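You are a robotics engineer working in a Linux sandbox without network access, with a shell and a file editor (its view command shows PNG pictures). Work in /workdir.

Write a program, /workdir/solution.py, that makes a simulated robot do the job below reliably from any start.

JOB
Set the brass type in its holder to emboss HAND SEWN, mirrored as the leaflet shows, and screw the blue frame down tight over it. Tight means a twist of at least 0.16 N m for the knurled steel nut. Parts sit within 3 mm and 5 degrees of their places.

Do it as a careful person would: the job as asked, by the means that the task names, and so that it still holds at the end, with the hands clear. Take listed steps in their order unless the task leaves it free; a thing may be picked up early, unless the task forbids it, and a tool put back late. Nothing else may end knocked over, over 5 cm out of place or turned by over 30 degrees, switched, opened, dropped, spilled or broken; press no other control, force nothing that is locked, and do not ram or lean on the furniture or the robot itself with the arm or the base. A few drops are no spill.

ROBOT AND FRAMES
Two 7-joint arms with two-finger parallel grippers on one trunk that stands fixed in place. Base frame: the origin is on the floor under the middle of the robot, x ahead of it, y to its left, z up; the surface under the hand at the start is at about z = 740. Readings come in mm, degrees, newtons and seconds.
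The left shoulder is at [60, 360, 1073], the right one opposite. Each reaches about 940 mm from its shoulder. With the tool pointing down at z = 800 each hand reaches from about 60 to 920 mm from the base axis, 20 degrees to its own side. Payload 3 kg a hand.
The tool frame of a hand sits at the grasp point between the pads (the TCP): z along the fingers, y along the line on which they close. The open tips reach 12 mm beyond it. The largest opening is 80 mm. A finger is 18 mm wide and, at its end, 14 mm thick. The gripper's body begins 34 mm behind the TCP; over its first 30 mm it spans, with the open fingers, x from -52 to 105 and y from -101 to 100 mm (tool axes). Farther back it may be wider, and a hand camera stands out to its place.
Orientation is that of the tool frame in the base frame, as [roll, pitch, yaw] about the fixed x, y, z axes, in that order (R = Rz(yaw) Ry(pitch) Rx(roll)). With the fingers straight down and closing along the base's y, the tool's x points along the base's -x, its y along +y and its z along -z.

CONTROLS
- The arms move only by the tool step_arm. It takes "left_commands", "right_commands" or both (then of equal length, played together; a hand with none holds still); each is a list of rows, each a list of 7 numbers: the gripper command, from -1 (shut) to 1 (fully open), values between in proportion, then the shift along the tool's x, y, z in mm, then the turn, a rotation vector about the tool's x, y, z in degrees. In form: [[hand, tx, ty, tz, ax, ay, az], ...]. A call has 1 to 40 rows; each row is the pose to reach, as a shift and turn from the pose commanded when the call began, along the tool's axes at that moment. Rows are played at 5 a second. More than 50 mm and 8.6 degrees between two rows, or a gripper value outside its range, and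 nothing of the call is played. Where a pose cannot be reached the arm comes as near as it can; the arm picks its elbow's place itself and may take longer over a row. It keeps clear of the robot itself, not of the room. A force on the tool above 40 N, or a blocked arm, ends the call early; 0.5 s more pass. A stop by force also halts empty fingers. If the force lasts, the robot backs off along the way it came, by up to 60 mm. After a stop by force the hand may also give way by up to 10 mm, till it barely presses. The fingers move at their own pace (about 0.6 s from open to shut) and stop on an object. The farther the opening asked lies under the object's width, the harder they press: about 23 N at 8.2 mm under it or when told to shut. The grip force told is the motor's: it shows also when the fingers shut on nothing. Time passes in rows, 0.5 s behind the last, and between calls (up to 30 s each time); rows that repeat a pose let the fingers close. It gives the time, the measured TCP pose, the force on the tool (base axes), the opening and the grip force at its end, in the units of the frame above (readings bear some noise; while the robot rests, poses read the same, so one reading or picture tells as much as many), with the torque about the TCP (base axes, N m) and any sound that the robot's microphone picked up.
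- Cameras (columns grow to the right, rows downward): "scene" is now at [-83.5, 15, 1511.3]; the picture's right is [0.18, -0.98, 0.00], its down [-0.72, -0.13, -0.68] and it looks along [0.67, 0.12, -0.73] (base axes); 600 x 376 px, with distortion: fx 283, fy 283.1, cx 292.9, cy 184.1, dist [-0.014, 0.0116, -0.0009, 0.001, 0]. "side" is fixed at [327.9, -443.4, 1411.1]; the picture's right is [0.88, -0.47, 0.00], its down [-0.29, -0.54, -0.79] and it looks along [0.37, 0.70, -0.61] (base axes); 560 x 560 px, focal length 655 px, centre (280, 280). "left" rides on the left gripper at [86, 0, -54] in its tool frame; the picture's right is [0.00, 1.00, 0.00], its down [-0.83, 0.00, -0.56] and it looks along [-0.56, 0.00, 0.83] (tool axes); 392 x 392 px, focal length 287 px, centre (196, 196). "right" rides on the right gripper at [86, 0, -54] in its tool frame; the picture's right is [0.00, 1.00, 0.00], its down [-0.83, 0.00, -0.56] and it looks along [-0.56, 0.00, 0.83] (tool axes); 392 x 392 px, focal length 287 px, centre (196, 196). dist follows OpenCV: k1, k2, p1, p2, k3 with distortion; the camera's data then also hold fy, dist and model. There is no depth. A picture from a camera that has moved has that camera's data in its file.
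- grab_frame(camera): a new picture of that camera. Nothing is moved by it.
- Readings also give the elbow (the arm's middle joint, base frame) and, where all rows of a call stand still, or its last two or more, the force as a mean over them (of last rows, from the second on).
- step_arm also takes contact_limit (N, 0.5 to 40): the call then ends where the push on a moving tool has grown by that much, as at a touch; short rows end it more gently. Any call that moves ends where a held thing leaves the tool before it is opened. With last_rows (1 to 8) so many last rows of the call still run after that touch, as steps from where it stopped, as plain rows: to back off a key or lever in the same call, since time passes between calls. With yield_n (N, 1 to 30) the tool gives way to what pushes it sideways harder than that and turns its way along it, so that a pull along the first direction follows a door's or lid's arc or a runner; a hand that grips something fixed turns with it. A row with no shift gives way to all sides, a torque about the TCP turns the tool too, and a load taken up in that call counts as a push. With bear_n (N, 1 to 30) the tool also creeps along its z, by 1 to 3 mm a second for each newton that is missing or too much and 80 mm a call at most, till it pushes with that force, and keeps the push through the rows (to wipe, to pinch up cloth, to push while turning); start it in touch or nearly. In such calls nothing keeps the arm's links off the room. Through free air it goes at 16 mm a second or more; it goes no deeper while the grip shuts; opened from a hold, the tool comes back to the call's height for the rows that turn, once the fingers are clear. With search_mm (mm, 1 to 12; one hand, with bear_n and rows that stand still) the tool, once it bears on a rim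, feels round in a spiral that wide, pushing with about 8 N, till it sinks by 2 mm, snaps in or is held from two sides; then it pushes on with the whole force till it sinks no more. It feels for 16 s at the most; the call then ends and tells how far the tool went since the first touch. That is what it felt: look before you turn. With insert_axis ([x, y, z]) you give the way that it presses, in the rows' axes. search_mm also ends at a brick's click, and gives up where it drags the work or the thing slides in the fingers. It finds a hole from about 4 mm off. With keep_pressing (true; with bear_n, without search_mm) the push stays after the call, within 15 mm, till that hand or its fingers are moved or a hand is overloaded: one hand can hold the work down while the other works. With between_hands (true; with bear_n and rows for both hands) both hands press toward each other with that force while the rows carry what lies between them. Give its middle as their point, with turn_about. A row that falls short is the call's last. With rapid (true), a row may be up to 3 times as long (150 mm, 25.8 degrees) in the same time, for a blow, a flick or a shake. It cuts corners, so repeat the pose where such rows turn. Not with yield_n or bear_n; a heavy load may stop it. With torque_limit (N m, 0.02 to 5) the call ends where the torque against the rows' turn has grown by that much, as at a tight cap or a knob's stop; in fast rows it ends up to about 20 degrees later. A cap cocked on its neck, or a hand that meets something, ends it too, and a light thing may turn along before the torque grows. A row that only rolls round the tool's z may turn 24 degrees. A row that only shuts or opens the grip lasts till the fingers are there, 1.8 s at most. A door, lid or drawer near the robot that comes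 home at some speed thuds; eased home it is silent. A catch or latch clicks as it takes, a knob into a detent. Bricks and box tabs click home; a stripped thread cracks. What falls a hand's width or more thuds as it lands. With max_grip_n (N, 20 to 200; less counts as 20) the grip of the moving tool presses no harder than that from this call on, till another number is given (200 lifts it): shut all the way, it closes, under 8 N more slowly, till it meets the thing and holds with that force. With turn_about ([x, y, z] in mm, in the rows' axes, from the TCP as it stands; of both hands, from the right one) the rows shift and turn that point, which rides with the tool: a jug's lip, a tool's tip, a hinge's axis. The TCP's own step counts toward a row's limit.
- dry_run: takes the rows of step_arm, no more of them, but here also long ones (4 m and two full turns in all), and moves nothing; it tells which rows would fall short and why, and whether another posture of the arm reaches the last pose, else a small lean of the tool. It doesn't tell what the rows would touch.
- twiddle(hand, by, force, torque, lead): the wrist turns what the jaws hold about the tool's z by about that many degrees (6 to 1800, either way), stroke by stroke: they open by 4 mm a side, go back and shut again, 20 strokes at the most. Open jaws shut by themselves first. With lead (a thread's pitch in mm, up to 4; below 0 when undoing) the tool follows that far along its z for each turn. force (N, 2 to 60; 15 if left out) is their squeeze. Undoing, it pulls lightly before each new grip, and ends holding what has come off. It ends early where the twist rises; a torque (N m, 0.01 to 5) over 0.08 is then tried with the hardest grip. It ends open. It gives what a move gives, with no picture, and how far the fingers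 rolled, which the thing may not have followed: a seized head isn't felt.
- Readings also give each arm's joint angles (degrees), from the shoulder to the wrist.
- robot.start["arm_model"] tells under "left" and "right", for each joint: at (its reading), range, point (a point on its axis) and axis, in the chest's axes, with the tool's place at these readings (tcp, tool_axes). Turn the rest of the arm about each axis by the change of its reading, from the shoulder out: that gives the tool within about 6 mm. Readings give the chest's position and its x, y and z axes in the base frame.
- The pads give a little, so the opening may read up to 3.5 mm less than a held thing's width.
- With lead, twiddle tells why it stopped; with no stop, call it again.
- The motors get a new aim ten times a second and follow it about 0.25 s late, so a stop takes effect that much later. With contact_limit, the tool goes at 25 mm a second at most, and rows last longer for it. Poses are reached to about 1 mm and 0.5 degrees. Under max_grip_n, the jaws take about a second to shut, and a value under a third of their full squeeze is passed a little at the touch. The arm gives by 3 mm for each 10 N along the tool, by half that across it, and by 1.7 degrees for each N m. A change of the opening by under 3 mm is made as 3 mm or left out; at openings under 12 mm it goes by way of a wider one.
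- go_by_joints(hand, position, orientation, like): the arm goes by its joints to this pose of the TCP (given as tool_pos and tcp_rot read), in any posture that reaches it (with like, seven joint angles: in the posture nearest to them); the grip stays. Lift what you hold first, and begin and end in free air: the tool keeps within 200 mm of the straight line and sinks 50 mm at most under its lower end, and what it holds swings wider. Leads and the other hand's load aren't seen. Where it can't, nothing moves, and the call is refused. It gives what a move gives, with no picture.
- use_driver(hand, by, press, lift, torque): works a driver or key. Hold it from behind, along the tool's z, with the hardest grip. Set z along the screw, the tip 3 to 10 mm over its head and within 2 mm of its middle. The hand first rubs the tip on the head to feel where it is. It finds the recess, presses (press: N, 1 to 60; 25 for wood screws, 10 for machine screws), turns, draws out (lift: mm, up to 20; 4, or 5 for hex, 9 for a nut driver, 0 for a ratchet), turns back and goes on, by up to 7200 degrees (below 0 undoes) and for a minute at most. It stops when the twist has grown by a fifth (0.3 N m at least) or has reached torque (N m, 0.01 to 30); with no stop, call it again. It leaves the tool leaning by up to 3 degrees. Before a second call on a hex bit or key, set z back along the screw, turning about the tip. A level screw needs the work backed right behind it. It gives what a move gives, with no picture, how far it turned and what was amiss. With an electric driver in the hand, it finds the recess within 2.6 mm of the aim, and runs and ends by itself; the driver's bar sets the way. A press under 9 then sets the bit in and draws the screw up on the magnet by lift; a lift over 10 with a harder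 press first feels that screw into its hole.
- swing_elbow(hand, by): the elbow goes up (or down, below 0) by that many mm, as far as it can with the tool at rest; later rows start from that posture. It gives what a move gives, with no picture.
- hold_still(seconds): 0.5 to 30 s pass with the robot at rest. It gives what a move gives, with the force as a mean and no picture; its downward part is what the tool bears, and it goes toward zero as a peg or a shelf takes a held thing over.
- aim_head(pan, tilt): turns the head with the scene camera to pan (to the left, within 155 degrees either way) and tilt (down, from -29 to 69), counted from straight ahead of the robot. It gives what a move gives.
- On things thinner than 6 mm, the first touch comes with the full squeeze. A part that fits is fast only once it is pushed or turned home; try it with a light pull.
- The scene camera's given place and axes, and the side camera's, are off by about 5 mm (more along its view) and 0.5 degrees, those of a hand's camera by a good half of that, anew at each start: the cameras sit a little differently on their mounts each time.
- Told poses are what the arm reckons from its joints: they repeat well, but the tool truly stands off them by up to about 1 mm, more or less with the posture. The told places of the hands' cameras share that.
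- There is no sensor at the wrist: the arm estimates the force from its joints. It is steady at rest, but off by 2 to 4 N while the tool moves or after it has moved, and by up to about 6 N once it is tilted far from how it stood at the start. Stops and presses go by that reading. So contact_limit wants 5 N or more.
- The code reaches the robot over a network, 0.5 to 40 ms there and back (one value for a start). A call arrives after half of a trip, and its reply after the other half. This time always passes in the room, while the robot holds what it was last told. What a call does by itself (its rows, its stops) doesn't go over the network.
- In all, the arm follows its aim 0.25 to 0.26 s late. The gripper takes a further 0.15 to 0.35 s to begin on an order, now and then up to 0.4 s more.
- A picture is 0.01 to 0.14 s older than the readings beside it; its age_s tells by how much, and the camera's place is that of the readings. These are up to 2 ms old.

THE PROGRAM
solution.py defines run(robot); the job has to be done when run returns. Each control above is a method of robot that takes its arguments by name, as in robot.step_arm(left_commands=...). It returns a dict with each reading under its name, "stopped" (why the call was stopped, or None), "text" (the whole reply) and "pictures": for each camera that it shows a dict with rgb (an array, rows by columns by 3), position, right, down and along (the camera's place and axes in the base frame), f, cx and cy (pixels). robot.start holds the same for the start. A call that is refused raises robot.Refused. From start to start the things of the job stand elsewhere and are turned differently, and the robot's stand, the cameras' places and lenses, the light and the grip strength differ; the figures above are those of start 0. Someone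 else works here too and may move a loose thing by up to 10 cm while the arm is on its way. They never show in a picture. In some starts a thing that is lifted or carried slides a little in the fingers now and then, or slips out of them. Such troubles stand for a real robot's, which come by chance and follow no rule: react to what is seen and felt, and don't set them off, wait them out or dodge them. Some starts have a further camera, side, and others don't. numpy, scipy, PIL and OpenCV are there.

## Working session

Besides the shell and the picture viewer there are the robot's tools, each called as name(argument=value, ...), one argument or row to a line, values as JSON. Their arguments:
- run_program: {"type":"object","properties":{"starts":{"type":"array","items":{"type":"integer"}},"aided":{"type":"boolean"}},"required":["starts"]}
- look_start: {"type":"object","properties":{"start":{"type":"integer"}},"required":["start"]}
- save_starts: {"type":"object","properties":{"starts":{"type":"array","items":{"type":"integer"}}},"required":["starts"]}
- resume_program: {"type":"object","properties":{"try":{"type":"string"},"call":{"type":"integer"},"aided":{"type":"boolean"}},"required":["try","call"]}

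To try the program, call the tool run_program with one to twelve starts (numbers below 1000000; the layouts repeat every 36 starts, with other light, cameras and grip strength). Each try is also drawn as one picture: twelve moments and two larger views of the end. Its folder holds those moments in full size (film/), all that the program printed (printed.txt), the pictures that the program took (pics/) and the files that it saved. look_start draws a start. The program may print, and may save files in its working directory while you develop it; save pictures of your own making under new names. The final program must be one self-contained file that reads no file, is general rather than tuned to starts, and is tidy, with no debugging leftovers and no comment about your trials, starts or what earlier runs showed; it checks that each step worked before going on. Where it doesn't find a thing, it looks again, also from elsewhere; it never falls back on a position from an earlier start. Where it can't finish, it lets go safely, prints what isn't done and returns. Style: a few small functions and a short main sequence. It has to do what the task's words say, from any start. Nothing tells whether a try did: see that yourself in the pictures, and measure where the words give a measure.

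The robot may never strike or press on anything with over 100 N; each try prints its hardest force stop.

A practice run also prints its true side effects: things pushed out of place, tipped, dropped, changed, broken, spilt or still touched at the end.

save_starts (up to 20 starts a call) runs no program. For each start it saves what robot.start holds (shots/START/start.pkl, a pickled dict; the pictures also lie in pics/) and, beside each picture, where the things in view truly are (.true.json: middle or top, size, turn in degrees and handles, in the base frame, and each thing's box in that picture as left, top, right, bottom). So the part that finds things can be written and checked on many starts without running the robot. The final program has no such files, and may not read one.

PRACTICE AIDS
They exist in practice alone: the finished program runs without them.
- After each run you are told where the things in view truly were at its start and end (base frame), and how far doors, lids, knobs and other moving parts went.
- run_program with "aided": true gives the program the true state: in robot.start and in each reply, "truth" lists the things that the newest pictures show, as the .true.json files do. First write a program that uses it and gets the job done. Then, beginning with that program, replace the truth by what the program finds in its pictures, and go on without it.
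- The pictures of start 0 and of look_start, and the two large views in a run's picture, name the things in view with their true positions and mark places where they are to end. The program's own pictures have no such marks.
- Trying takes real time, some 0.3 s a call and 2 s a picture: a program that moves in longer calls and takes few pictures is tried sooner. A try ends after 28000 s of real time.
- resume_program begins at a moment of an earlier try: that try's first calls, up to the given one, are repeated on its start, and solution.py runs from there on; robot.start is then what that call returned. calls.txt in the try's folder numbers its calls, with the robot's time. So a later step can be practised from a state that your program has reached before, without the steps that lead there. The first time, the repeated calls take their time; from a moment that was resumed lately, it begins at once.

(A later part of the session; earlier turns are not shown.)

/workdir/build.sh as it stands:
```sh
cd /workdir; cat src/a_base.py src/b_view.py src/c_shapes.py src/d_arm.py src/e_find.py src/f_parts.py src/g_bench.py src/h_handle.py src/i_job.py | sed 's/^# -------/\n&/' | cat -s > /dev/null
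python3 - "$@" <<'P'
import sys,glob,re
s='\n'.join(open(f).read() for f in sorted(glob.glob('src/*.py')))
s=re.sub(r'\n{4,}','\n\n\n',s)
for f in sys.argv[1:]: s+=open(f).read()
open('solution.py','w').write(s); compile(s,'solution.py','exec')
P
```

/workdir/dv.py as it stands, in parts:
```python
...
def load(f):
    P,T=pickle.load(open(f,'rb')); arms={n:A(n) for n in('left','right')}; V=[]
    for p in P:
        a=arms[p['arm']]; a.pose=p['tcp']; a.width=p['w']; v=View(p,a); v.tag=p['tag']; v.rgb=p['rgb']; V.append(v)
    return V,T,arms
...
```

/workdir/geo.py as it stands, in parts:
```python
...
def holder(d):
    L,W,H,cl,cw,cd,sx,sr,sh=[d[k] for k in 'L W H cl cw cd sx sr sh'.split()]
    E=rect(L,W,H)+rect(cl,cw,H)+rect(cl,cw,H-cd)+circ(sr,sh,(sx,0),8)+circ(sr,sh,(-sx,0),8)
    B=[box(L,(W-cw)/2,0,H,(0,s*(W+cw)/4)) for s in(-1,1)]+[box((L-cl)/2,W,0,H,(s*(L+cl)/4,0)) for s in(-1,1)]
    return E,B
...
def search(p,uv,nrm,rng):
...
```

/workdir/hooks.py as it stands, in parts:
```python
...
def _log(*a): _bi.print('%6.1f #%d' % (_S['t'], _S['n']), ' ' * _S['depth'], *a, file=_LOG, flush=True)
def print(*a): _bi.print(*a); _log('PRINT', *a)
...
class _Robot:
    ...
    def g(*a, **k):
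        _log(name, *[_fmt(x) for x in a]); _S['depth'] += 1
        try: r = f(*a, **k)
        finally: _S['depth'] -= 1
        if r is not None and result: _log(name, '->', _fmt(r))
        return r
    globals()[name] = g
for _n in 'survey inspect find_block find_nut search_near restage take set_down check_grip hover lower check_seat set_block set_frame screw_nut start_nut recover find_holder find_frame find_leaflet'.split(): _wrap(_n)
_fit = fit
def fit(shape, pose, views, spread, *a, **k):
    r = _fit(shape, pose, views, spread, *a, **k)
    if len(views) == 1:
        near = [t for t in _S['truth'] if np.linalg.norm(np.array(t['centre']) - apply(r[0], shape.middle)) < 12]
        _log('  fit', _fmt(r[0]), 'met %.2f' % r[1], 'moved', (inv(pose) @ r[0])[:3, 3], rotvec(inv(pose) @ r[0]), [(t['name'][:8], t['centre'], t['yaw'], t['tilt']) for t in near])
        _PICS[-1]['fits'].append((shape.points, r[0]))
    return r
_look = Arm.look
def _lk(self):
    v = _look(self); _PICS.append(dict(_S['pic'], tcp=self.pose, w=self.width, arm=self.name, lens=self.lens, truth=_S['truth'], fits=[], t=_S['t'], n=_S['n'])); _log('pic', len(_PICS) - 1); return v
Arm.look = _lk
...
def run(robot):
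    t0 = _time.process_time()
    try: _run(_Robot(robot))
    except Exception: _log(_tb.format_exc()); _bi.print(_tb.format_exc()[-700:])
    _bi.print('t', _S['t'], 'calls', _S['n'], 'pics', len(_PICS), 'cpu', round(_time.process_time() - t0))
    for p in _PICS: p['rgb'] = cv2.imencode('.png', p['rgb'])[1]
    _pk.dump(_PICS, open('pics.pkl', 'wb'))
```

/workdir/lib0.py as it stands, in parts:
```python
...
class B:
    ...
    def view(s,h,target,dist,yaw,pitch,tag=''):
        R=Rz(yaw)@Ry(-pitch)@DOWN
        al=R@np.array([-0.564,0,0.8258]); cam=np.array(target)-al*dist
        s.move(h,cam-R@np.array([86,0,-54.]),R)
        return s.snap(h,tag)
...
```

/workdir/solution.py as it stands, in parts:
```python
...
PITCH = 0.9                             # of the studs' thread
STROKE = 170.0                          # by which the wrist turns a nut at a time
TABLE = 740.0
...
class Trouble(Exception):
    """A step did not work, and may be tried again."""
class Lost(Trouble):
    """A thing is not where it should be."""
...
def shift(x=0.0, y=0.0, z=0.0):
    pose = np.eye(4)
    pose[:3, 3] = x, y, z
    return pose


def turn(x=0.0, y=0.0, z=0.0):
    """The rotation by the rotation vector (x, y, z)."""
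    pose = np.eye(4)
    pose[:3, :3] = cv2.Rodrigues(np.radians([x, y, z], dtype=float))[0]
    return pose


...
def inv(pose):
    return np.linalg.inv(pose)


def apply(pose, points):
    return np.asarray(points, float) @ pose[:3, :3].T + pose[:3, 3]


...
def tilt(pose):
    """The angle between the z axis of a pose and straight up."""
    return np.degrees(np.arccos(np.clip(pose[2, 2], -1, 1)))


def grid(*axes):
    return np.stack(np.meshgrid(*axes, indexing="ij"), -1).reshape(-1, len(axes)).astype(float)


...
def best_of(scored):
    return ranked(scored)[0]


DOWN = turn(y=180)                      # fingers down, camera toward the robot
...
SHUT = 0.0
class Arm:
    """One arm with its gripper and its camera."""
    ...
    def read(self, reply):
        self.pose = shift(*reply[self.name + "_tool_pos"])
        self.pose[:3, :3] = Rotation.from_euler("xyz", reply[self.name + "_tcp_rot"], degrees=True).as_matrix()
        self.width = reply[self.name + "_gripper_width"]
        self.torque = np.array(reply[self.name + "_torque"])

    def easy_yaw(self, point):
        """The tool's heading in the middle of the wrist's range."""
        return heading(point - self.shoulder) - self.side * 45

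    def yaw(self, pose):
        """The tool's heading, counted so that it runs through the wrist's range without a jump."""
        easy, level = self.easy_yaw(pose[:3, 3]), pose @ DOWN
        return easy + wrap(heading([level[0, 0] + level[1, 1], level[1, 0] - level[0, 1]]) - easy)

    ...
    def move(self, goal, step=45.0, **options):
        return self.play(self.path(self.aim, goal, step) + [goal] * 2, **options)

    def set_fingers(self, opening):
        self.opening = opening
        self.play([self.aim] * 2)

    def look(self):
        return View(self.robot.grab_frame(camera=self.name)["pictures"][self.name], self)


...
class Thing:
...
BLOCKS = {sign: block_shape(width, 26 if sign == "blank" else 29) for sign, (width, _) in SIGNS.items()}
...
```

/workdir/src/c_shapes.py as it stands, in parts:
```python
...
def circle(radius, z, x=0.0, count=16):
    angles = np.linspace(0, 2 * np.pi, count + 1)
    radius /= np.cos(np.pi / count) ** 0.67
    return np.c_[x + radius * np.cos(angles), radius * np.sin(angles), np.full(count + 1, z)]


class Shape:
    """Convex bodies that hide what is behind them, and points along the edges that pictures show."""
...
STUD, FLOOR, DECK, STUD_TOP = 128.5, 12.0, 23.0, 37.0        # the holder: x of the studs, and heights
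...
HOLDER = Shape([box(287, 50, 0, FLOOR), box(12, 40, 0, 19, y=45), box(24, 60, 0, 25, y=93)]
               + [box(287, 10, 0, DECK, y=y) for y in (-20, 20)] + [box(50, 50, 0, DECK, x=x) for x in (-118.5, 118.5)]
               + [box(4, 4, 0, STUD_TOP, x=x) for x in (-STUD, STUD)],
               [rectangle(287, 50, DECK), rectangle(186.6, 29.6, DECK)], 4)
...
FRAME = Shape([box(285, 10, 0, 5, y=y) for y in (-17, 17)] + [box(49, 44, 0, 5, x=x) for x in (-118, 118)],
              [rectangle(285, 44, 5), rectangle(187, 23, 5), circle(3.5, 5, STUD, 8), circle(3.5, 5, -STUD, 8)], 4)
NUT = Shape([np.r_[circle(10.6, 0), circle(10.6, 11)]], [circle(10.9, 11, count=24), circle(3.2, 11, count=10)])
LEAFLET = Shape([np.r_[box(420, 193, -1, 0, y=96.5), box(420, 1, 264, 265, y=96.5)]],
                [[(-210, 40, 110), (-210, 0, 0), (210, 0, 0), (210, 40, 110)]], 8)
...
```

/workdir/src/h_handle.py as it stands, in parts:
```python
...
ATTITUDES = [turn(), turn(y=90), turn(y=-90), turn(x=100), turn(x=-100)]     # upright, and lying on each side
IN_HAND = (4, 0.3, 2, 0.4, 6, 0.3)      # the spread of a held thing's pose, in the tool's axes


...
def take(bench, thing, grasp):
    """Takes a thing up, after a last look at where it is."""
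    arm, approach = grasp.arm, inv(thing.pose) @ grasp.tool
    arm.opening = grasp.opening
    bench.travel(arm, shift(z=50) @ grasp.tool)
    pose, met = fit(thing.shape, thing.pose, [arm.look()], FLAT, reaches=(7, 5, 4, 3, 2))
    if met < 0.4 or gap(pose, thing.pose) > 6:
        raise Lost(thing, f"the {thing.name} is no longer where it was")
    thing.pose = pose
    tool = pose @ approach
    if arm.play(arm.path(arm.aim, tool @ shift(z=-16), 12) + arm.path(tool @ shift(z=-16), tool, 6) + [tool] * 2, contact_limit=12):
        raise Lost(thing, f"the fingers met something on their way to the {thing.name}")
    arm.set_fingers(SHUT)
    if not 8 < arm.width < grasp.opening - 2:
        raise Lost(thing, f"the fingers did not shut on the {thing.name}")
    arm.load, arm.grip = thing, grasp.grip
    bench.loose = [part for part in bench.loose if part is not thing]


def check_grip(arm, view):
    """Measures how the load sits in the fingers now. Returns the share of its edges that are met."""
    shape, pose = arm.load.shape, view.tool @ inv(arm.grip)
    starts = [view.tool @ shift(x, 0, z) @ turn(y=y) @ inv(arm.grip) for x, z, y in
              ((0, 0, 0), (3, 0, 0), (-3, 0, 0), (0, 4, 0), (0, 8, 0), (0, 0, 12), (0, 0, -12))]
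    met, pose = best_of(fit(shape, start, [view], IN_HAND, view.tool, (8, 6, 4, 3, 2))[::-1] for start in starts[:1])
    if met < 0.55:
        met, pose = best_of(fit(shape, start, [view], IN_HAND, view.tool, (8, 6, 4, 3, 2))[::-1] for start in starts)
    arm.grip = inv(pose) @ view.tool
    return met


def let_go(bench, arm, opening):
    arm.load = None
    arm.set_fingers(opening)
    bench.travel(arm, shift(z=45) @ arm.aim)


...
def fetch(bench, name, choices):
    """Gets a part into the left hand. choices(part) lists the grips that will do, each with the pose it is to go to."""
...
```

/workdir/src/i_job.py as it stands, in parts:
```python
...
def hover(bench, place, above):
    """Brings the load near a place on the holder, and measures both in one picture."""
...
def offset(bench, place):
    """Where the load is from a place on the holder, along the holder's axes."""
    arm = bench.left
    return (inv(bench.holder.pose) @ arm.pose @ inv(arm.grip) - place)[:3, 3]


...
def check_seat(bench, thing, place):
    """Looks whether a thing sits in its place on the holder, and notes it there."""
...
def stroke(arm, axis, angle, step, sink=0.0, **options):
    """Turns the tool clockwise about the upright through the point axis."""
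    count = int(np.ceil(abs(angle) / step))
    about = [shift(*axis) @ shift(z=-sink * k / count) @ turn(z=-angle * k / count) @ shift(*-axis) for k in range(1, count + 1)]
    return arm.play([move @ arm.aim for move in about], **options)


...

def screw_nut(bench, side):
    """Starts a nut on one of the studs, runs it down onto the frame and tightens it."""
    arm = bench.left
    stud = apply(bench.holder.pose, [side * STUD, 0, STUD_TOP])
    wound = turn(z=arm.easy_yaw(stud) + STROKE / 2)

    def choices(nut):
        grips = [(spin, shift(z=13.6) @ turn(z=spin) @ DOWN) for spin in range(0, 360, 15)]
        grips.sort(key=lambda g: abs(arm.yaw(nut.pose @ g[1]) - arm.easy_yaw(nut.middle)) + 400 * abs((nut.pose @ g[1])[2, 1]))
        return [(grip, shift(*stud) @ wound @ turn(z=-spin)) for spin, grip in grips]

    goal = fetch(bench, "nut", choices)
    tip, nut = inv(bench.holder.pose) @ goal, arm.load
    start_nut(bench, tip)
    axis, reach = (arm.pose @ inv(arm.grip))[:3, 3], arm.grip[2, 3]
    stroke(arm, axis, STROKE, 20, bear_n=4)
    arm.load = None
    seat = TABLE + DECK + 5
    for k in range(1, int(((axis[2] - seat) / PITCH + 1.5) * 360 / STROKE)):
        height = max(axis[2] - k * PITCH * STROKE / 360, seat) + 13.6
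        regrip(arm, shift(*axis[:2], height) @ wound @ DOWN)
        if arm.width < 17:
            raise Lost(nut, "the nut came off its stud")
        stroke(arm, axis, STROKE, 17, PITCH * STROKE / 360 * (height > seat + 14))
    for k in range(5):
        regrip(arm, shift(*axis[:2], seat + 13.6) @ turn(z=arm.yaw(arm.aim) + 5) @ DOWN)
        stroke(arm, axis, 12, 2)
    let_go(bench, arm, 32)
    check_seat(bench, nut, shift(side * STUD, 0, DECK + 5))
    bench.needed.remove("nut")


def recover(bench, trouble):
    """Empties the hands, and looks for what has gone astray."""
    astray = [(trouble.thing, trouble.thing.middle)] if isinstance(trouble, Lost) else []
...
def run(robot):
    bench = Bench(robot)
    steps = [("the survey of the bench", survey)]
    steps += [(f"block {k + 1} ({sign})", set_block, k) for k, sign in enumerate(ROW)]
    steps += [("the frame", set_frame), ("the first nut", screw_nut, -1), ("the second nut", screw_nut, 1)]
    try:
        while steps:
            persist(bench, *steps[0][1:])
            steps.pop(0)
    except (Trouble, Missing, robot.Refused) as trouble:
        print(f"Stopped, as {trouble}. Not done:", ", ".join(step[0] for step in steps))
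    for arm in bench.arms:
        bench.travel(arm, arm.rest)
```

View /workdir/m.png

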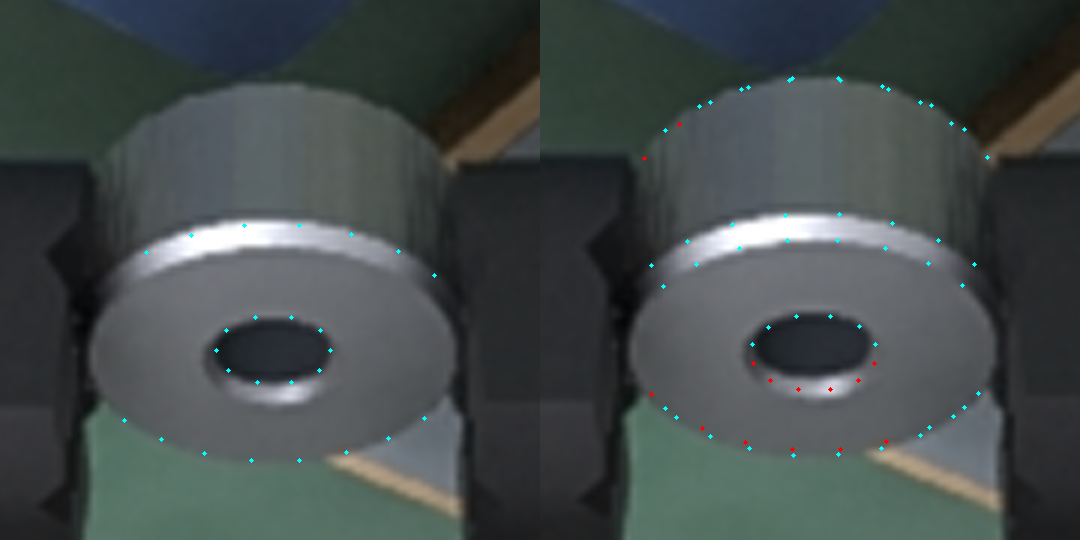

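```bash
cd /workdir
cat > ed.py <<'E'
def sub(f,a,b):
    f='/workdir/src/'+f if not f.startswith('/') else f
    s=open(f).read(); assert s.count(a)==1,(f,a,s.count(a)); open(f,'w').write(s.replace(a,b))
def fn(f,name,new):
    """replace a top-level function"""
    import re
    f='/workdir/src/'+f; s=open(f).read()
    m=re.search(r'^def %s\(.*?(?=^\S|\Z)'%name,s,re.S|re.M); assert m,name
    open(f,'w').write(s[:m.start()]+(new.strip('\n')+'\n\n\n' if new else '')+s[m.end():])
E
python3 - <<'E'
from ed import *
sub('c_shapes.py','''NUT = Shape([np.r_[circle(10.6, 0), circle(10.6, 11)]], [circle(10.9, 11, count=24), circle(3.2, 11, count=10)])''',
'''NUT = Shape([np.r_[circle(10, 0), circle(10.8, 0.9), circle(10.8, 10), circle(10, 10.8)]],
            [circle(10.1, 11, count=24), circle(11, 10.1, count=24), circle(3.5, 11, count=12)])''')
sub('h_handle.py','''IN_HAND = (4, 0.3, 2, 0.4, 6, 0.3)      # the spread of a held thing's pose, in the tool's axes
''','''HELD = (1, 0.3, 0.1, 0.4, 0.5, 0.3)     # the spread of a held thing's pose, in the tool's axes
SLID = (4, 0.3, 2, 0.4, 6, 0.3)         # the same, if it has slid between the fingers
''')
fn('h_handle.py','check_grip','''
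def check_grip(arm, view):
    """Measures how the load sits in the fingers now. Returns the share of its edges that are met."""
    def fitted(spread, x=0, z=0, lean=0):
        start = view.tool @ shift(x, 0, z) @ turn(y=lean) @ inv(arm.grip)
        return fit(arm.load.shape, start, [view], spread, view.tool, (8, 6, 4, 3, 2))

    pose, met = fitted(HELD)
    starts = [(0, 0, 0)] if met > 0.55 else grid([-3, 0, 3], [0, 4, 8], [-20, 0, 20])
    met, pose = best_of([(met + 0.08, pose)] + [fitted(SLID, *start)[::-1] for start in starts])
    arm.grip = inv(pose) @ view.tool
    return met
''')
sub('h_handle.py','''    arm.load, arm.grip = thing, grasp.grip
''','''    x, _, z, _ = inv(tool) @ arm.pose[:, 3]
    arm.load, arm.grip = thing, grasp.grip @ shift(x, 0, z)
''')
fn('i_job.py','lower','''
def lower(bench, place, start, tries, step, force=9):
    """Lowers the load from start above a place on the holder till it sits, with these sideways tries."""
    arm = bench.left
    for x, y in tries:
        goal = bench.holder.pose @ shift(x, y) @ place @ arm.grip
        arm.move(shift(z=start) @ goal)
        arm.move(shift(z=-1) @ goal, step, contact_limit=force)
        if offset(bench, place)[2] < 1.6:
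            return
        arm.move(shift(z=start - offset(bench, place)[2]) @ arm.aim)
    raise Trouble(f"the {arm.load.name} does not go down")
''')
fn('i_job.py','start_nut','''
def start_nut(bench, place):
    """Feels for the tip of a stud with the held nut, till that sinks onto the thread."""
    arm = bench.left
    hover(bench, place, (0, 0, 24))
    tries = np.r_[grid([0, -1, 1, -2, 2], [0], [0]), grid([-0.5, 0.5, -1.5, 1.5], [-0.9, 0.9], [0]), grid([-3, 3], [0], [0])]
    if tilt(arm.grip @ DOWN) < 6:
        lower(bench, place, 6.5, (tries @ (place @ arm.grip)[:3, :3].T)[:, :2], 1, 6)
        check_grip(arm, arm.look())
    if tilt(arm.grip @ DOWN) > 6:
        raise Trouble("the nut sits aslant in the fingers")
''')
fn('i_job.py','regrip','''
def regrip(arm, point, yaw):
    """Opens the fingers, turns the hand back to this heading at a point, and shuts them again."""
    arm.set_fingers(29)
    arm.move(shift(*point) @ turn(z=arm.yaw(arm.aim)) @ DOWN)
    stroke(arm, point, arm.yaw(arm.aim) - yaw, 20)
    arm.set_fingers(SHUT)
''')
fn('i_job.py','screw_nut','''
def screw_nut(bench, side):
    """Starts a nut on one of the studs, runs it down onto the frame and tightens it."""
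    arm = bench.left
    stud = apply(bench.holder.pose, [side * STUD, 0, STUD_TOP - 3])
    wound = arm.easy_yaw(stud) + STROKE / 2

    def choices(nut):
        grips = [(spin, shift(z=13.6) @ turn(z=spin) @ DOWN) for spin in range(0, 360, 15)]
        grips.sort(key=lambda g: abs(arm.yaw(nut.pose @ g[1]) - arm.easy_yaw(nut.middle)) + 400 * abs((nut.pose @ g[1])[2, 1]))
        return [(grip, shift(*stud) @ turn(z=wound - spin)) for spin, grip in grips]

    goal = fetch(bench, "nut", choices)
    nut = arm.load
    start_nut(bench, inv(bench.holder.pose) @ goal)
    axis = (arm.pose @ inv(arm.grip))[:3, 3]
    stroke(arm, axis, STROKE, 8, bear_n=4)
    arm.load = None
    seat = TABLE + DECK + 5
    for k in range(1, int(((axis[2] - seat) / PITCH + 1.5) * 360 / STROKE)):
        height = max(axis[2] - k * PITCH * STROKE / 360, seat) + 13.6
        regrip(arm, np.r_[axis[:2], height], wound)
        if arm.width < 17:
            raise Lost(nut, "the nut came off its stud")
        stroke(arm, axis, STROKE, 17, PITCH * STROKE / 360 * (height > seat + 14))
        arm.look()
    for k in range(5):
        regrip(arm, np.r_[axis[:2], seat + 13.6], arm.yaw(arm.aim) + 5)
        stroke(arm, axis, 12, 2)
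        arm.look()
    let_go(bench, arm, 32)
    check_seat(bench, nut, shift(side * STUD, 0, DECK + 5))
    bench.needed.remove("nut")
''')
sub('i_job.py','''    try:
        while steps:
            persist(bench, *steps[0][1:])''','''    try:
        while steps:
            persist(bench, *steps[0][1:])''')
s=open('/workdir/hooks.py').read()
s=s.replace('''_look = Arm.look''','''import zlib as _zl, base64 as _b64
_RESUME = None; _persist = persist; _STEP = [0]
def _shape_name(s):
    return next(k for k, v in {**BLOCKS, 'HOLDER': HOLDER, 'FRAME': FRAME, 'NUT': NUT, 'LEAFLET': LEAFLET}.items() if v is s)
def _pack(x):
    if isinstance(x, Thing): return dict(_thing=(x.name, _shape_name(x.shape), x.pose))
    if isinstance(x, (list, tuple)): return type(x)(_pack(y) for y in x)
    return x
def _unpack(x):
    if isinstance(x, dict): n, s, p = x['_thing']; return Thing(n, BLOCKS.get(s) or globals()[s], p)
    if isinstance(x, (list, tuple)): return type(x)(_unpack(y) for y in x)
    return x
def persist(bench, *a):
    k = _STEP[0]; _STEP[0] += 1
    if _RESUME:
        st = _pk.loads(_zl.decompress(_b64.b64decode(_RESUME)))
        if k < st['step']: return
        if k == st['step']:
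            _S['n'] = st['n']; vars(bench).update({a: _unpack(b) for a, b in st['bench'].items()})
            for arm, d in zip(bench.arms, st['arms']): vars(arm).update(d)
    st = dict(step=k, n=_S['n'], bench={a: _pack(b) for a, b in vars(bench).items() if a not in ('left', 'right', 'arms')},
              arms=[{a: b for a, b in vars(arm).items() if a not in ('robot', 'load')} for arm in bench.arms])
    open('state%d.z' % k, 'wb').write(_zl.compress(_pk.dumps(st)))
    return _persist(bench, *a)
_look = Arm.look''')
s=s.replace("_log('pic', len(_PICS) - 1); return v","_log('pic', len(_PICS) - 1, *[t for t in _S['truth'] if 'nut' in t['name'] and np.linalg.norm(np.array(t['centre']) - self.pose[:3, 3]) < 20]); return v")
open('/workdir/hooks.py','w').write(s)
E
cat > mkres.py <<'E'
import sys,base64,zlib,pickle,subprocess
z=open(f'{sys.argv[1]}/state{sys.argv[2]}.z','rb').read()
open('/tmp/res.py','w').write('\n_RESUME=%r\n'%base64.b64encode(z))
subprocess.run(['bash','build.sh','hooks.py','/tmp/res.py',*sys.argv[3:]])
print('call',pickle.loads(zlib.decompress(z))['n'])
E
bash build.sh hooks.py
```

```text
(no output)
```

run_program(
  starts=[37],
  aided=true,
)

```text
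start 37: the program ran to its end; ended at 923 s after 632 calls; force stops 0; side effects: none; picture: runs/016_start37/film.png
truly, at the start (base frame, mm): type holder middle [703.0, 200.0, 758.0], turned -90.0 degrees; diamond type block middle [450.0, 182.0, 756.0], turned 54.0 degrees; letter n type block middle [810.0, 305.0, 756.0], turned 49.0 degrees; letter w type block middle [710.0, 402.0, 764.0], turned -13.0 degrees; letter e type block middle [822.0, 191.0, 756.0], turned 57.0 degrees; letter s type block middle [439.0, 311.0, 756.0], turned -31.0 degrees; blank space block middle [678.0, 524.0, 761.0], turned 164.0 degrees; letter d type block middle [571.0, -94.0, 756.0], turned 94.0 degrees; letter n type block middle [578.0, 409.0, 764.0], turned 63.0 degrees; letter a type block middle [755.0, -77.0, 764.0], turned 163.0 degrees; letter h type block middle [488.0, 112.0, 756.0], turned -161.0 degrees; diamond type block middle [393.0, 34.0, 756.0], turned 53.0 degrees; blue clamp frame middle [585.0, 219.0, 756.0], turned -90.0 degrees; knurled steel nut middle [627.0, -151.0, 753.0], turned 74.0 degrees; knurled steel nut middle [479.0, 52.0, 745.0], turned 57.0 degrees; letter b type block middle [595.0, 455.0, 764.0], turned -90.0 degrees
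truly, at the end (base frame, mm): type holder middle [701.0, 199.0, 758.0], turned -91.0 degrees; diamond type block middle [654.0, 285.0, 768.0], turned -91.0 degrees; letter n type block middle [652.0, 167.0, 768.0], turned -91.0 degrees; letter w type block middle [653.0, 249.0, 768.0], turned -91.0 degrees; letter e type block middle [653.0, 229.0, 768.0], turned -91.0 degrees; letter s type block middle [653.0, 213.0, 768.0], turned -91.0 degrees; blank space block middle [653.0, 199.0, 765.0], turned 89.0 degrees; letter d type block middle [653.0, 184.0, 768.0], turned -91.0 degrees; letter n type block middle [654.0, 270.0, 768.0], turned -91.0 degrees; letter a type block middle [652.0, 150.0, 768.0], turned -91.0 degrees; letter h type block middle [652.0, 132.0, 768.0], turned -91.0 degrees; diamond type block middle [652.0, 115.0, 768.0], turned -90.0 degrees; blue clamp frame middle [653.0, 201.0, 765.0], turned -91.0 degrees; knurled steel nut middle [652.0, 72.0, 773.0], turned -176.0 degrees; knurled steel nut middle [655.0, 328.0, 773.0], turned 157.0 degrees; bare handle rod middle [615.0, -520.0, 860.0], turned -90.0 degrees
t 923.1 calls 632 pics 140 cpu 37
```

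```bash
cd /workdir && d=$(ls -d runs/*_start37 | tail -1) && n=$(grep -n 'screw_nut' $d/log.txt | head -1 | cut -d: -f1) && tail -n +$n $d/log.txt | grep -v ' \. l [23] ' | cut -c1-200 | sed 's/ j \[.*\]//' | head -90
```

```text
 496.7 #335  screw_nut  -1
 496.7 #336   take  nut<[478.7  52.    0.3] y0.0 t0.0> G(left <[478.7  52.   13.9] y105.0 t180.0> o31)
 499.6 #337    . l 11  [478.8  51.8 803.2] F [ 1.8 -0.1  0.1] Tz -0.12 w 30.7 0.0  
 499.6 #338    pic 88
 499.6 #338      fit <[479.   52.2   0.3] y0.0 t0.0> met 0.73 moved [0.3 0.2 0. ] [-0. -0. -0.] [('knurled ', [479.0, 52.0, 745.0], 57.0, 0)]
 502.6 #339    . l 8 {'contact_limit': 12} [479.4  51.7 753.7] F [ 4.  -1.3  1.7] Tz -0.15 w 30.7 0.0  
 503.9 #340   start_nut  <[-128.5    0.    34. ] y-157.5 t0.0>
 503.9 #340    hover  <[-128.5    0.    34. ] y-157.5 t0.0> (0 0 24)
 508.5 #341     . l 20  [657.4 328.5 810.2] F [ 2.3 -1.4  0.8] Tz 0.19 w 21.1 24.7  
 508.5 #342     pic 89 {'name': 'knurled steel nut', 'centre': [657.0, 329.0, 802.0], 'size': [22.0, 21.0, 11.0], 'yaw': 169.0, 'tilt': 1, 'foot_top_z': [796.0, 808.0]}
 508.5 #342     check_grip left 
 508.5 #342        fit <[657.5 328.6  56.8] y111.7 t0.3> met 0.58 moved [ 0.2 -0.7  0. ] [-0.1 -0.1 -0. ] [('knurled ', [657.0, 329.0, 802.0], 169.0, 1)]
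 508.5 #342        fit <[657.4 328.5  57.1] y111.7 t0.9> met 0.65 moved [ 0.1 -0.5  0.3] [-0.8 -0.2  0. ] [('knurled ', [657.0, 329.0, 802.0], 169.0, 1)]
 508.5 #342     check_grip -> 0.66
 508.5 #342       fit <[655.6 200.4  -0. ] y-90.1 t0.0> met 0.80 moved [-0.4  0.1 -0. ] [-0.  -0.   0.5] [('type hol', [702.0, 200.0, 758.0], -90.0, 0)]
 508.5 #342    lower  <[-128.5    0.    34. ] y-157.5 t0.0> 6.50 [[ 0.   0. ]
 [-0.6  0.8]
 [ 0.6 -0.8]
 [-1.2  1.6]
 [ 1.2 -1.6]
 [ 0.4  0.9]
 [-1.  -0.2]
 [ 1.   0.2]
 [-0.4 -0.9]
 [-0.2  1.7]
 [-1.6  0.6]
 [ 1.6 -0.6]
 [ 0.2 -1.7]
 [-1.8  2.4]
 [ 1.8 -2.4]] 1 6
 511.9 #344     . l 10 {'contact_limit': 6} [655.3 328.5 787.7] F [2.3 0.  0.3] Tz 0.06 w 21.0 24.5 stopped in row 8 (left hand): the force on the tool changed by as mu
 511.9 #345    pic 90 {'name': 'knurled steel nut', 'centre': [655.0, 328.0, 779.0], 'size': [22.0, 21.0, 11.0], 'yaw': 171.0, 'tilt': 0, 'foot_top_z': [774.0, 785.0]}
 511.9 #345    check_grip left 
 511.9 #345       fit <[654.8 328.   34.3] y112.7 t0.2> met 0.65 moved [-0.3  0.7  0. ] [-0.3 -0.   0. ] [('knurled ', [655.0, 328.0, 779.0], 171.0, 0)]
 511.9 #345       fit <[655.  328.1  34.3] y112.7 t1.0> met 0.72 moved [-0.2  0.5 -0. ] [-1.3 -0.3  0. ] [('knurled ', [655.0, 328.0, 779.0], 171.0, 0)]
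 511.9 #345    check_grip -> 0.73
 516.7 #346   . l 21 {'bear_n': 4} [654.7 327.9 787.4] F [ 1.6 -0.8  5.2] Tz -0.01 w 21.0 25.1  
 517.4 #347   . l 1 {'bear_n': 4} [654.7 328.  787.3] F [1.7 1.1 2.1] Tz 0.07 w 21.0 24.7  
 522.1 #350   . l 9  [654.1 327.2 786.1] F [ 2.2 -0.6  1.4] Tz -0.02 w 29.0 0.1  
 526.0 #352   . l 10  [656.  329.2 785.5] F [6.5 5.2 0.7] Tz 0.03 w 20.5 25.4  
 526.0 #353   pic 91 {'name': 'knurled steel nut', 'centre': [655.0, 328.0, 779.0], 'size': [22.0, 21.0, 11.0], 'yaw': -169.0, 'tilt': 0, 'foot_top_z': [773.0, 784.0]}
 531.0 #356   . l 9  [654.  327.4 785.9] F [ 2.7 -0.8  0.8] Tz -0.05 w 29.5 0.0  
 534.9 #358   . l 10  [655.7 329.2 785.7] F [6.3 3.6 0.6] Tz -0.03 w 20.9 25.5  
 534.9 #359   pic 92 {'name': 'knurled steel nut', 'centre': [655.0, 328.0, 778.0], 'size': [22.0, 21.0, 11.0], 'yaw': 20.0, 'tilt': 0, 'foot_top_z': [773.0, 784.0]}
 540.2 #362   . l 9  [654.3 327.9 785.6] F [ 3.2 -1.1  0.3] Tz 0.16 w 28.9 0.0  
 544.1 #364   . l 10  [655.7 329.  785.2] F [2.1 0.5 0.8] Tz 0.06 w 21.2 25.1  
 544.1 #365   pic 93 {'name': 'knurled steel nut', 'centre': [655.0, 328.0, 778.0], 'size': [22.0, 21.0, 11.0], 'yaw': -151.0, 'tilt': 0, 'foot_top_z': [772.0, 783.0]}
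 549.4 #368   . l 9  [654.3 327.6 784.6] F [ 1.1 -1.4  0.3] Tz 0.05 w 29.1 0.0  
 553.3 #370   . l 10  [655.2 328.6 784.8] F [ 4.2  1.5 -0.6] Tz -0.03 w 20.5 24.5  
 553.3 #371   pic 94 {'name': 'knurled steel nut', 'centre': [655.0, 328.0, 777.0], 'size': [22.0, 21.0, 11.0], 'yaw': 45.0, 'tilt': 0, 'foot_top_z': [772.0, 783.0]}
 558.1 #374   . l 9  [654.  327.1 784.1] F [2.8 0.2 0.8] Tz -0.17 w 28.5 0.1  
 562.0 #376   . l 10  [655.3 328.6 784.1] F [5.1 0.4 0.2] Tz -0.01 w 20.8 24.3  
 562.0 #377   pic 95 {'name': 'knurled steel nut', 'centre': [655.0, 328.0, 777.0], 'size': [22.0, 21.0, 11.0], 'yaw': -127.0, 'tilt': 0, 'foot_top_z': [771.0, 782.0]}
 567.0 #380   . l 9  [654.3 327.3 784.1] F [ 3.3 -0.1 -0.1] Tz 0.07 w 28.7 0.1  
 570.6 #382   . l 10  [655.5 328.8 783.8] F [4.3 0.9 0.3] Tz -0.06 w 21.2 25.4  
 570.6 #383   pic 96 {'name': 'knurled steel nut', 'centre': [655.0, 328.0, 776.0], 'size': [22.0, 21.0, 11.0], 'yaw': 62.0, 'tilt': 0, 'foot_top_z': [771.0, 782.0]}
 575.5 #386   . l 9  [654.6 327.4 783.5] F [ 1.6 -2.5 -0.9] Tz -0.01 w 29.1 0.1  
 579.4 #388   . l 10  [655.2 328.6 783.7] F [5.5 3.4 0.8] Tz 0.0 w 21.0 25.1  
 579.4 #389   pic 97 {'name': 'knurled steel nut', 'centre': [655.0, 328.0, 776.0], 'size': [22.0, 21.0, 11.0], 'yaw': -107.0, 'tilt': 0, 'foot_top_z': [770.0, 781.0]}
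 584.9 #392   . l 9  [654.5 327.7 783.5] F [ 2.4 -1.7  0.7] Tz 0.01 w 29.0 0.1  
 588.5 #394   . l 10  [655.1 328.7 782.7] F [5.7 2.2 0.2] Tz -0.01 w 20.5 24.8  
 588.5 #395   pic 98 {'name': 'knurled steel nut', 'centre': [655.0, 328.0, 775.0], 'size': [22.0, 21.0, 11.0], 'yaw': 83.0, 'tilt': 0, 'foot_top_z': [770.0, 781.0]}
 593.8 #398   . l 9  [654.8 326.7 783.1] F [ 1.3 -1.1 -0.1] Tz -0.05 w 28.5 0.0  
 597.8 #400   . l 10  [654.9 328.4 782.7] F [3.1 2.3 1.8] Tz 0.13 w 20.9 25.2  
 597.8 #401   pic 99 {'name': 'knurled steel nut', 'centre': [655.0, 328.0, 775.0], 'size': [22.0, 21.0, 11.0], 'yaw': -89.0, 'tilt': 0, 'foot_top_z': [769.0, 780.0]}
 602.9 #404   . l 9  [654.8 327.9 782.9] F [ 2.4 -3.1  0.3] Tz 0.14 w 28.9 0.0  
 606.8 #406   . l 10  [655.3 328.7 782.3] F [3.4 1.6 1. ] Tz 0.02 w 21.2 25.1  
 606.8 #407   pic 100 {'name': 'knurled steel nut', 'centre': [655.0, 328.0, 774.0], 'size': [22.0, 21.0, 11.0], 'yaw': 101.0, 'tilt': 0, 'foot_top_z': [769.0, 780.0]}
 612.1 #410   . l 9  [654.1 327.  781.9] F [ 2.4 -0.7  1.1] Tz -0.01 w 29.1 0.0  
 616.0 #412   . l 10  [654.8 328.2 781.8] F [ 2.4  2.8 -0.1] Tz 0.04 w 20.5 25.5  
 616.0 #413   pic 101 {'name': 'knurled steel nut', 'centre': [655.0, 328.0, 774.0], 'size': [22.0, 21.0, 11.0], 'yaw': -63.0, 'tilt': 0, 'foot_top_z': [768.0, 779.0]}
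 621.4 #416   . l 9  [654.5 327.5 782.1] F [ 2.  -1.5  0.9] Tz 0.09 w 28.5 0.1  
 625.3 #418   . l 10  [654.3 327.5 781.8] F [-2.  -1.8  2.2] Tz 0.29 w 20.7 24.9  
 625.3 #419   pic 102 {'name': 'knurled steel nut', 'centre': [655.0, 328.0, 773.0], 'size': [22.0, 21.0, 11.0], 'yaw': 160.0, 'tilt': 0, 'foot_top_z': [768.0, 779.0]}
 630.0 #422   . l 9  [654.8 327.9 781.2] F [ 1.9  1.3 -0.3] Tz -0.02 w 28.6 0.0  
 633.9 #424   . l 10  [653.9 327.1 781.3] F [ 1.5 -1.3  0.4] Tz 0.16 w 20.7 25.1  
 633.9 #425   pic 103 {'name': 'knurled steel nut', 'centre': [655.0, 328.0, 773.0], 'size': [22.0, 21.0, 11.0], 'yaw': 160.0, 'tilt': 0, 'foot_top_z': [768.0, 779.0]}
 638.7 #428   . l 9  [654.3 327.4 780.8] F [ 2.8  0.4 -1.4] Tz 0.01 w 28.6 0.0  
 642.6 #430   . l 10  [654.  327.2 781.3] F [ 1.4 -2.   0.5] Tz 0.13 w 20.7 24.9  
 642.6 #431   pic 104 {'name': 'knurled steel nut', 'centre': [655.0, 328.0, 773.0], 'size': [22.0, 21.0, 11.0], 'yaw': 159.0, 'tilt': 0, 'foot_top_z': [768.0, 779.0]}
 647.5 #434   . l 9  [654.6 327.8 780.9] F [ 2.3 -1.1 -0.5] Tz -0.02 w 28.6 0.0  
 651.4 #436   . l 10  [653.7 327.  781. ] F [-0.1 -1.2  2.2] Tz 0.19 w 20.6 24.9  
 651.4 #437   pic 105 {'name': 'knurled steel nut', 'centre': [655.0, 328.0, 773.0], 'size': [22.0, 21.0, 11.0], 'yaw': 159.0, 'tilt': 0, 'foot_top_z': [768.0, 779.0]}
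 656.2 #440   . l 9  [654.8 328.2 780.7] F [ 2.8 -1.  -0.4] Tz 0.02 w 28.5 0.0  
 660.1 #442   . l 10  [653.8 327.2 780.8] F [ 3.2 -1.5 -0.1] Tz 0.2 w 20.6 24.7  
 660.1 #443   pic 106 {'name': 'knurled steel nut', 'centre': [655.0, 328.0, 773.0], 'size': [22.0, 21.0, 11.0], 'yaw': 159.0, 'tilt': 0, 'foot_top_z': [768.0, 779.0]}
 665.3 #446   . l 9  [653.7 328.4 780.6] F [3.  0.3 1.5] Tz -0.18 w 28.5 0.1  
 669.2 #448   . l 10  [653.8 327.1 781.1] F [ 1.7 -3.3 -0.4] Tz 0.07 w 20.6 24.8  
 669.2 #449   pic 107 {'name': 'knurled steel nut', 'centre': [655.0, 328.0, 773.0], 'size': [22.0, 21.0, 11.0], 'yaw': 159.0, 'tilt': 0, 'foot_top_z': [768.0, 779.0]}
 672.5 #452   . l 1  [653.9 327.3 781.1] F [ 3.3 -0.9  0.9] Tz 0.11 w 28.5 0.0  
```

```bash
cd /workdir && cat > nl.sh <<'E'
# compact nut log: nl.sh rundir
n=$(grep -n 'screw_nut' $1/log.txt | head -1 | cut -d: -f1); tail -n +$n $1/log.txt | grep -v '^ \[' | sed -E "s/ j \[[^]]*\]//; s/'name': 'knurled steel nut', 'centre'://; s/'size': \[[^]]*\],//; s/, 'foot_top.*//; s/stopped in row ([0-9]+) \(left hand\): the force on the tool/STOP\1/" | cut -c1-${2:-150}
E
bash nl.sh runs/016_start37 | awk '$1>669' | grep -v ' \. l [23] ' | awk '$1<760 || $1>855' | head -90
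```

```text
 669.2 #448   . l 10  [653.8 327.1 781.1] F [ 1.7 -3.3 -0.4] Tz 0.07 w 20.6 24.8  
 669.2 #449   pic 107 { [655.0, 328.0, 773.0],  'yaw': 159.0, 'tilt': 0
 672.5 #452   . l 1  [653.9 327.3 781.1] F [ 3.3 -0.9  0.9] Tz 0.11 w 28.5 0.0  
 675.6 #454   . l 6  [653.8 327.4 781.2] F [ 1.5 -1.   1.7] Tz 0.17 w 21.0 24.8  
 675.6 #455   pic 108 { [655.0, 328.0, 773.0],  'yaw': 158.0, 'tilt': 0
 678.8 #458   . l 1  [654.3 326.7 780.5] F [-0.1 -0.3  2.1] Tz -0.02 w 29.0 0.5  
 681.7 #460   . l 6  [654.1 327.8 780.3] F [3.  0.2 1.3] Tz 0.16 w 21.3 24.9  
 681.7 #461   pic 109 { [655.0, 328.0, 773.0],  'yaw': 157.0, 'tilt': 0
 685.0 #464   . l 1  [654.3 327.6 780.6] F [ 3.2 -1.6  0.6] Tz 0.03 w 29.1 0.1  
 688.1 #466   . l 6  [653.9 327.8 780.7] F [ 2.9 -0.1 -0.5] Tz 0.2 w 21.1 24.9  
 688.1 #467   pic 110 { [655.0, 328.0, 773.0],  'yaw': 157.0, 'tilt': 0
 691.4 #470   . l 1  [653.9 328.  780.7] F [2.7 0.  0.6] Tz -0.02 w 29.1 0.0  
 694.2 #472   . l 6  [653.9 327.9 780.8] F [ 2.   1.  -0.3] Tz 0.07 w 20.7 25.4  
 694.2 #473   pic 111 { [655.0, 328.0, 773.0],  'yaw': 157.0, 'tilt': 0
 697.5 #476   . l 1  [653.8 327.7 780.7] F [ 2.1 -1.1 -1.5] Tz -0.01 w 28.7 0.1  
 700.6 #478   . l 6  [653.9 327.9 780.8] F [ 0.   1.  -0.2] Tz 0.26 w 20.5 24.7  
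 700.6 #479   pic 112 { [655.0, 328.0, 773.0],  'yaw': 157.0, 'tilt': 0
 703.3 #481   . l 5  [654.5 327.4 825.7] F [ 2.7 -1.4 -0.2] Tz -0.05 w 32.5 0.0  
 703.3 #481   check_seat  nut<[479.   52.2   0.3] y0.0 t0.0> <[-128.5    0.    28. ] y0.0 t0.0>
 703.3 #482    pic 113
 703.3 #482      fit <[655.8 328.1  29.3] y-90.1 t0.9> met 0.68 moved [0.8 0.1 1.3] [-0.8  0.4  0. ] [('knurled ', [655.0, 328.0, 773.0], 157.0, 0)]
 703.3 #482  screw_nut  1
 703.3 #483   take  nut<[ 628.3 -151.     8.3] y-0.0 t0.0> G(left <[ 628.3 -151.    21.9] y90.0 t180.0> o31)
 707.2 #484    . l 16  [ 627.2 -151.1  811.3] F [ 1.8 -1.3 -1.4] Tz 0.1 w 32.5 0.1  
 707.2 #485    pic 114
 707.2 #485      fit <[ 627.5 -150.6    8.3] y-0.0 t0.0> met 0.73 moved [-0.8  0.4  0. ] [-0.  0. -0.] [('knurled ', [627.0, -151.0, 753.0], 75.0, 0)]
 710.2 #486    . l 8 {'contact_limit': 12} [ 628.  -150.2  762. ] F [ 3.3 -0.9  0.9] Tz -0.01 w 32.5 0.1  
 711.5 #487   start_nut  <[128.5   0.   34. ] y-165.8 t0.0>
 711.5 #487    hover  <[128.5   0.   34. ] y-165.8 t0.0> (0 0 24)
 716.1 #488     . l 20  [655.1  72.3 812.5] F [ 1.6 -1.7 -1.4] Tz 0.06 w 21.2 25.0  
 716.1 #489     pic 115 { [656.0, 73.0, 804.0],  'yaw': 179.0, 'tilt': 1
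 716.1 #489     check_grip left 
 716.1 #489        fit <[656.2  72.6  58.9] y104.2 t0.4> met 0.61 moved [-0.  -0.7  0. ] [-0.2 -0.  -0. ] [('knurled ', [656.0, 73.0, 804.0], 179.0, 1
 716.1 #489        fit <[655.6  72.5  59.4] y104.2 t0.9> met 0.68 moved [ 0.  -0.1  0.5] [-0.7 -0.  -0. ] [('knurled ', [656.0, 73.0, 804.0], 179.0, 1
 716.1 #489     check_grip -> 0.69
 716.1 #489       fit <[656.2 199.7  -0. ] y-91.4 t0.0> met 0.38 moved [0.7 0.7 0. ] [ 0.   0.  -1.4] [('type hol', [702.0, 200.0, 758.0], -90.0, 0)]
 716.1 #489    lower  <[128.5   0.   34. ] y-165.8 t0.0> 6.50 [[ 0.   0. ]
 719.4 #491     . l 10 {'contact_limit': 6} [653.2  71.2 788.2] F [ 2.2 -0.7  1. ] Tz -0.03 w 20.5 24.9 STOP8 changed by as much as was asked; the com
 719.4 #492    pic 116 { [654.0, 72.0, 779.0],  'yaw': -165.0, 'tilt': 0
 719.4 #492    check_grip left 
 719.4 #492       fit <[653.7  71.3  34.6] y102.9 t0.2> met 0.68 moved [-0.   0.5  0. ] [-0.1  0.   0. ] [('knurled ', [654.0, 72.0, 779.0], -165.0, 0
 719.4 #492       fit <[654.1  71.4  34.4] y102.9 t0.8> met 0.71 moved [ 0.   0.2 -0.2] [-0.8  0.   0. ] [('knurled ', [654.0, 72.0, 779.0], -165.0, 0
 719.4 #492    check_grip -> 0.76
 724.2 #493   . l 21 {'bear_n': 4} [655.4  72.2 787.5] F [4.6 1.4 4.6] Tz 0.05 w 20.5 25.1  
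 725.0 #494   . l 1 {'bear_n': 4} [655.4  72.1 787.5] F [ 9.1 -0.1  1. ] Tz 0.04 w 20.5 25.3  
 730.2 #497   . l 9  [650.8  69.4 786.7] F [ 4.3 -1.2  0.5] Tz 0.08 w 28.5 0.0  
 734.1 #499   . l 10  [654.8  73.  786. ] F [11.5  2.8 -0.5] Tz -0.08 w 20.5 24.9  
 734.1 #500   pic 117 { [651.0, 71.0, 779.0],  'yaw': -119.0, 'tilt': 0
 739.4 #503   . l 9  [650.6  69.8 786.3] F [ 1.4 -0.3 -1. ] Tz 0.05 w 28.5 0.1  
 743.3 #505   . l 10  [652.   71.5 785.2] F [4.2 1.9 2.4] Tz 0.13 w 20.9 25.5  
 743.3 #506   pic 118 { [651.0, 71.0, 778.0],  'yaw': 69.0, 'tilt': 0
 748.4 #509   . l 9  [651.2  69.4 785.6] F [ 1.9 -0.7  1.4] Tz 0.02 w 28.9 0.0  
 752.0 #511   . l 10  [653.   71.9 785.3] F [6.5 3.6 1.1] Tz -0.01 w 21.2 25.5  
 752.0 #512   pic 119 { [651.0, 71.0, 778.0],  'yaw': -101.0, 'tilt': 0
 757.1 #515   . l 9  [650.7  69.5 785.1] F [3.5 0.7 0.8] Tz -0.09 w 29.1 0.0  
 857.4 #581   . l 9  [650.9  70.1 780.8] F [ 1.  -0.4 -0.4] Tz 0.04 w 29.1 0.1  
 861.3 #583   . l 10  [649.9  70.7 781.2] F [-3.8  1.6  1.6] Tz 0.17 w 21.3 24.9  
 861.3 #584   pic 131 { [651.0, 72.0, 773.0],  'yaw': -175.0, 'tilt': 0
 866.4 #587   . l 9  [650.1  69.4 780.8] F [3.6 0.6 1.4] Tz -0.03 w 29.1 0.1  
 870.4 #589   . l 10  [649.3  70.4 781. ] F [-0.8  3.2  1.7] Tz 0.08 w 21.2 25.3  
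 870.4 #590   pic 132 { [651.0, 72.0, 773.0],  'yaw': -175.0, 'tilt': 0
 875.7 #593   . l 9  [651.1  69.8 780.8] F [ 1.5 -1.  -0.4] Tz -0.04 w 29.1 0.0  
 879.3 #595   . l 10  [649.7  70.2 781.4] F [-1.3  0.6  0.9] Tz 0.12 w 21.3 24.8  
 879.3 #596   pic 133 { [651.0, 72.0, 773.0],  'yaw': -176.0, 'tilt': 0
 882.8 #599   . l 1  [650.4  69.1 781.2] F [1.8 0.3 0.2] Tz 0.05 w 29.1 0.1  
 885.9 #601   . l 6  [649.9  70.6 781. ] F [ 0.2  1.7 -0.6] Tz 0.19 w 21.1 24.9  
 885.9 #602   pic 134 { [651.0, 72.0, 773.0],  'yaw': -176.0, 'tilt': 0
 889.2 #605   . l 1  [651.   69.8 780.8] F [ 2.2 -1.9  1. ] Tz -0.02 w 29.1 0.1  
 892.3 #607   . l 6  [650.2  71.  780.6] F [-1.1  5.1  0.6] Tz 0.06 w 20.7 25.4  
 892.3 #608   pic 135 { [651.0, 72.0, 773.0],  'yaw': -176.0, 'tilt': 0
 895.8 #611   . l 1  [650.4  69.9 780.6] F [ 1.  -1.4 -0.5] Tz 0.02 w 28.7 0.1  
 898.9 #613   . l 6  [650.5  71.2 780.6] F [-1.2  2.7  3.3] Tz 0.22 w 20.5 25.0  
 898.9 #614   pic 136 { [651.0, 72.0, 773.0],  'yaw': -176.0, 'tilt': 0
 902.4 #617   . l 1  [650.8  68.8 780.7] F [2.4 1.2 2.3] Tz 0.05 w 28.5 0.0  
 905.3 #619   . l 6  [650.6  71.4 780.8] F [-0.5  4.6  4.3] Tz 0.28 w 20.8 24.9  
 905.3 #620   pic 137 { [652.0, 72.0, 773.0],  'yaw': -176.0, 'tilt': 0
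 909.0 #623   . l 1  [651.   69.8 780.4] F [ 1.4 -1.7 -0.4] Tz 0.0 w 28.8 0.1  
 912.0 #625   . l 6  [650.7  71.7 780.5] F [1.3 3.9 1.2] Tz 0.1 w 21.2 25.0  
 912.0 #626   pic 138 { [652.0, 72.0, 773.0],  'yaw': -176.0, 'tilt': 0
 915.0 #628   . l 5  [650.8  69.6 825.8] F [ 2.5 -1.7  0.6] Tz -0.07 w 32.2 0.0  
 915.0 #628   check_seat  nut<[ 627.5 -150.6    8.3] y-0.0 t0.0> <[128.5   0.   28. ] y0.0 t0.0>
 915.0 #629    pic 139
 915.0 #629      fit <[652.5  71.   29.2] y-91.4 t0.6> met 0.70 moved [ 0.3 -0.5  1.2] [-0.5  0.3  0. ] [('knurled ', [652.0, 72.0, 773.0], -176.0, 0)
 919.8 #630  . l 21  [ 440.8  461.5 1006.3] F [1.9 0.3 1.3] Tz 0.01 w 32.2 0.1  
 921.7 #631  . l 7  [ 399.5  539.5 1040.1] F [1.5 1.3 0.4] Tz 0.01 w 32.2 0.0  
 923.1 #632  . r 4  [ 399.9 -540.2 1039.7] F [-3.  -0.7 -2. ] Tz -0.04 w 80.0 0.1  
```

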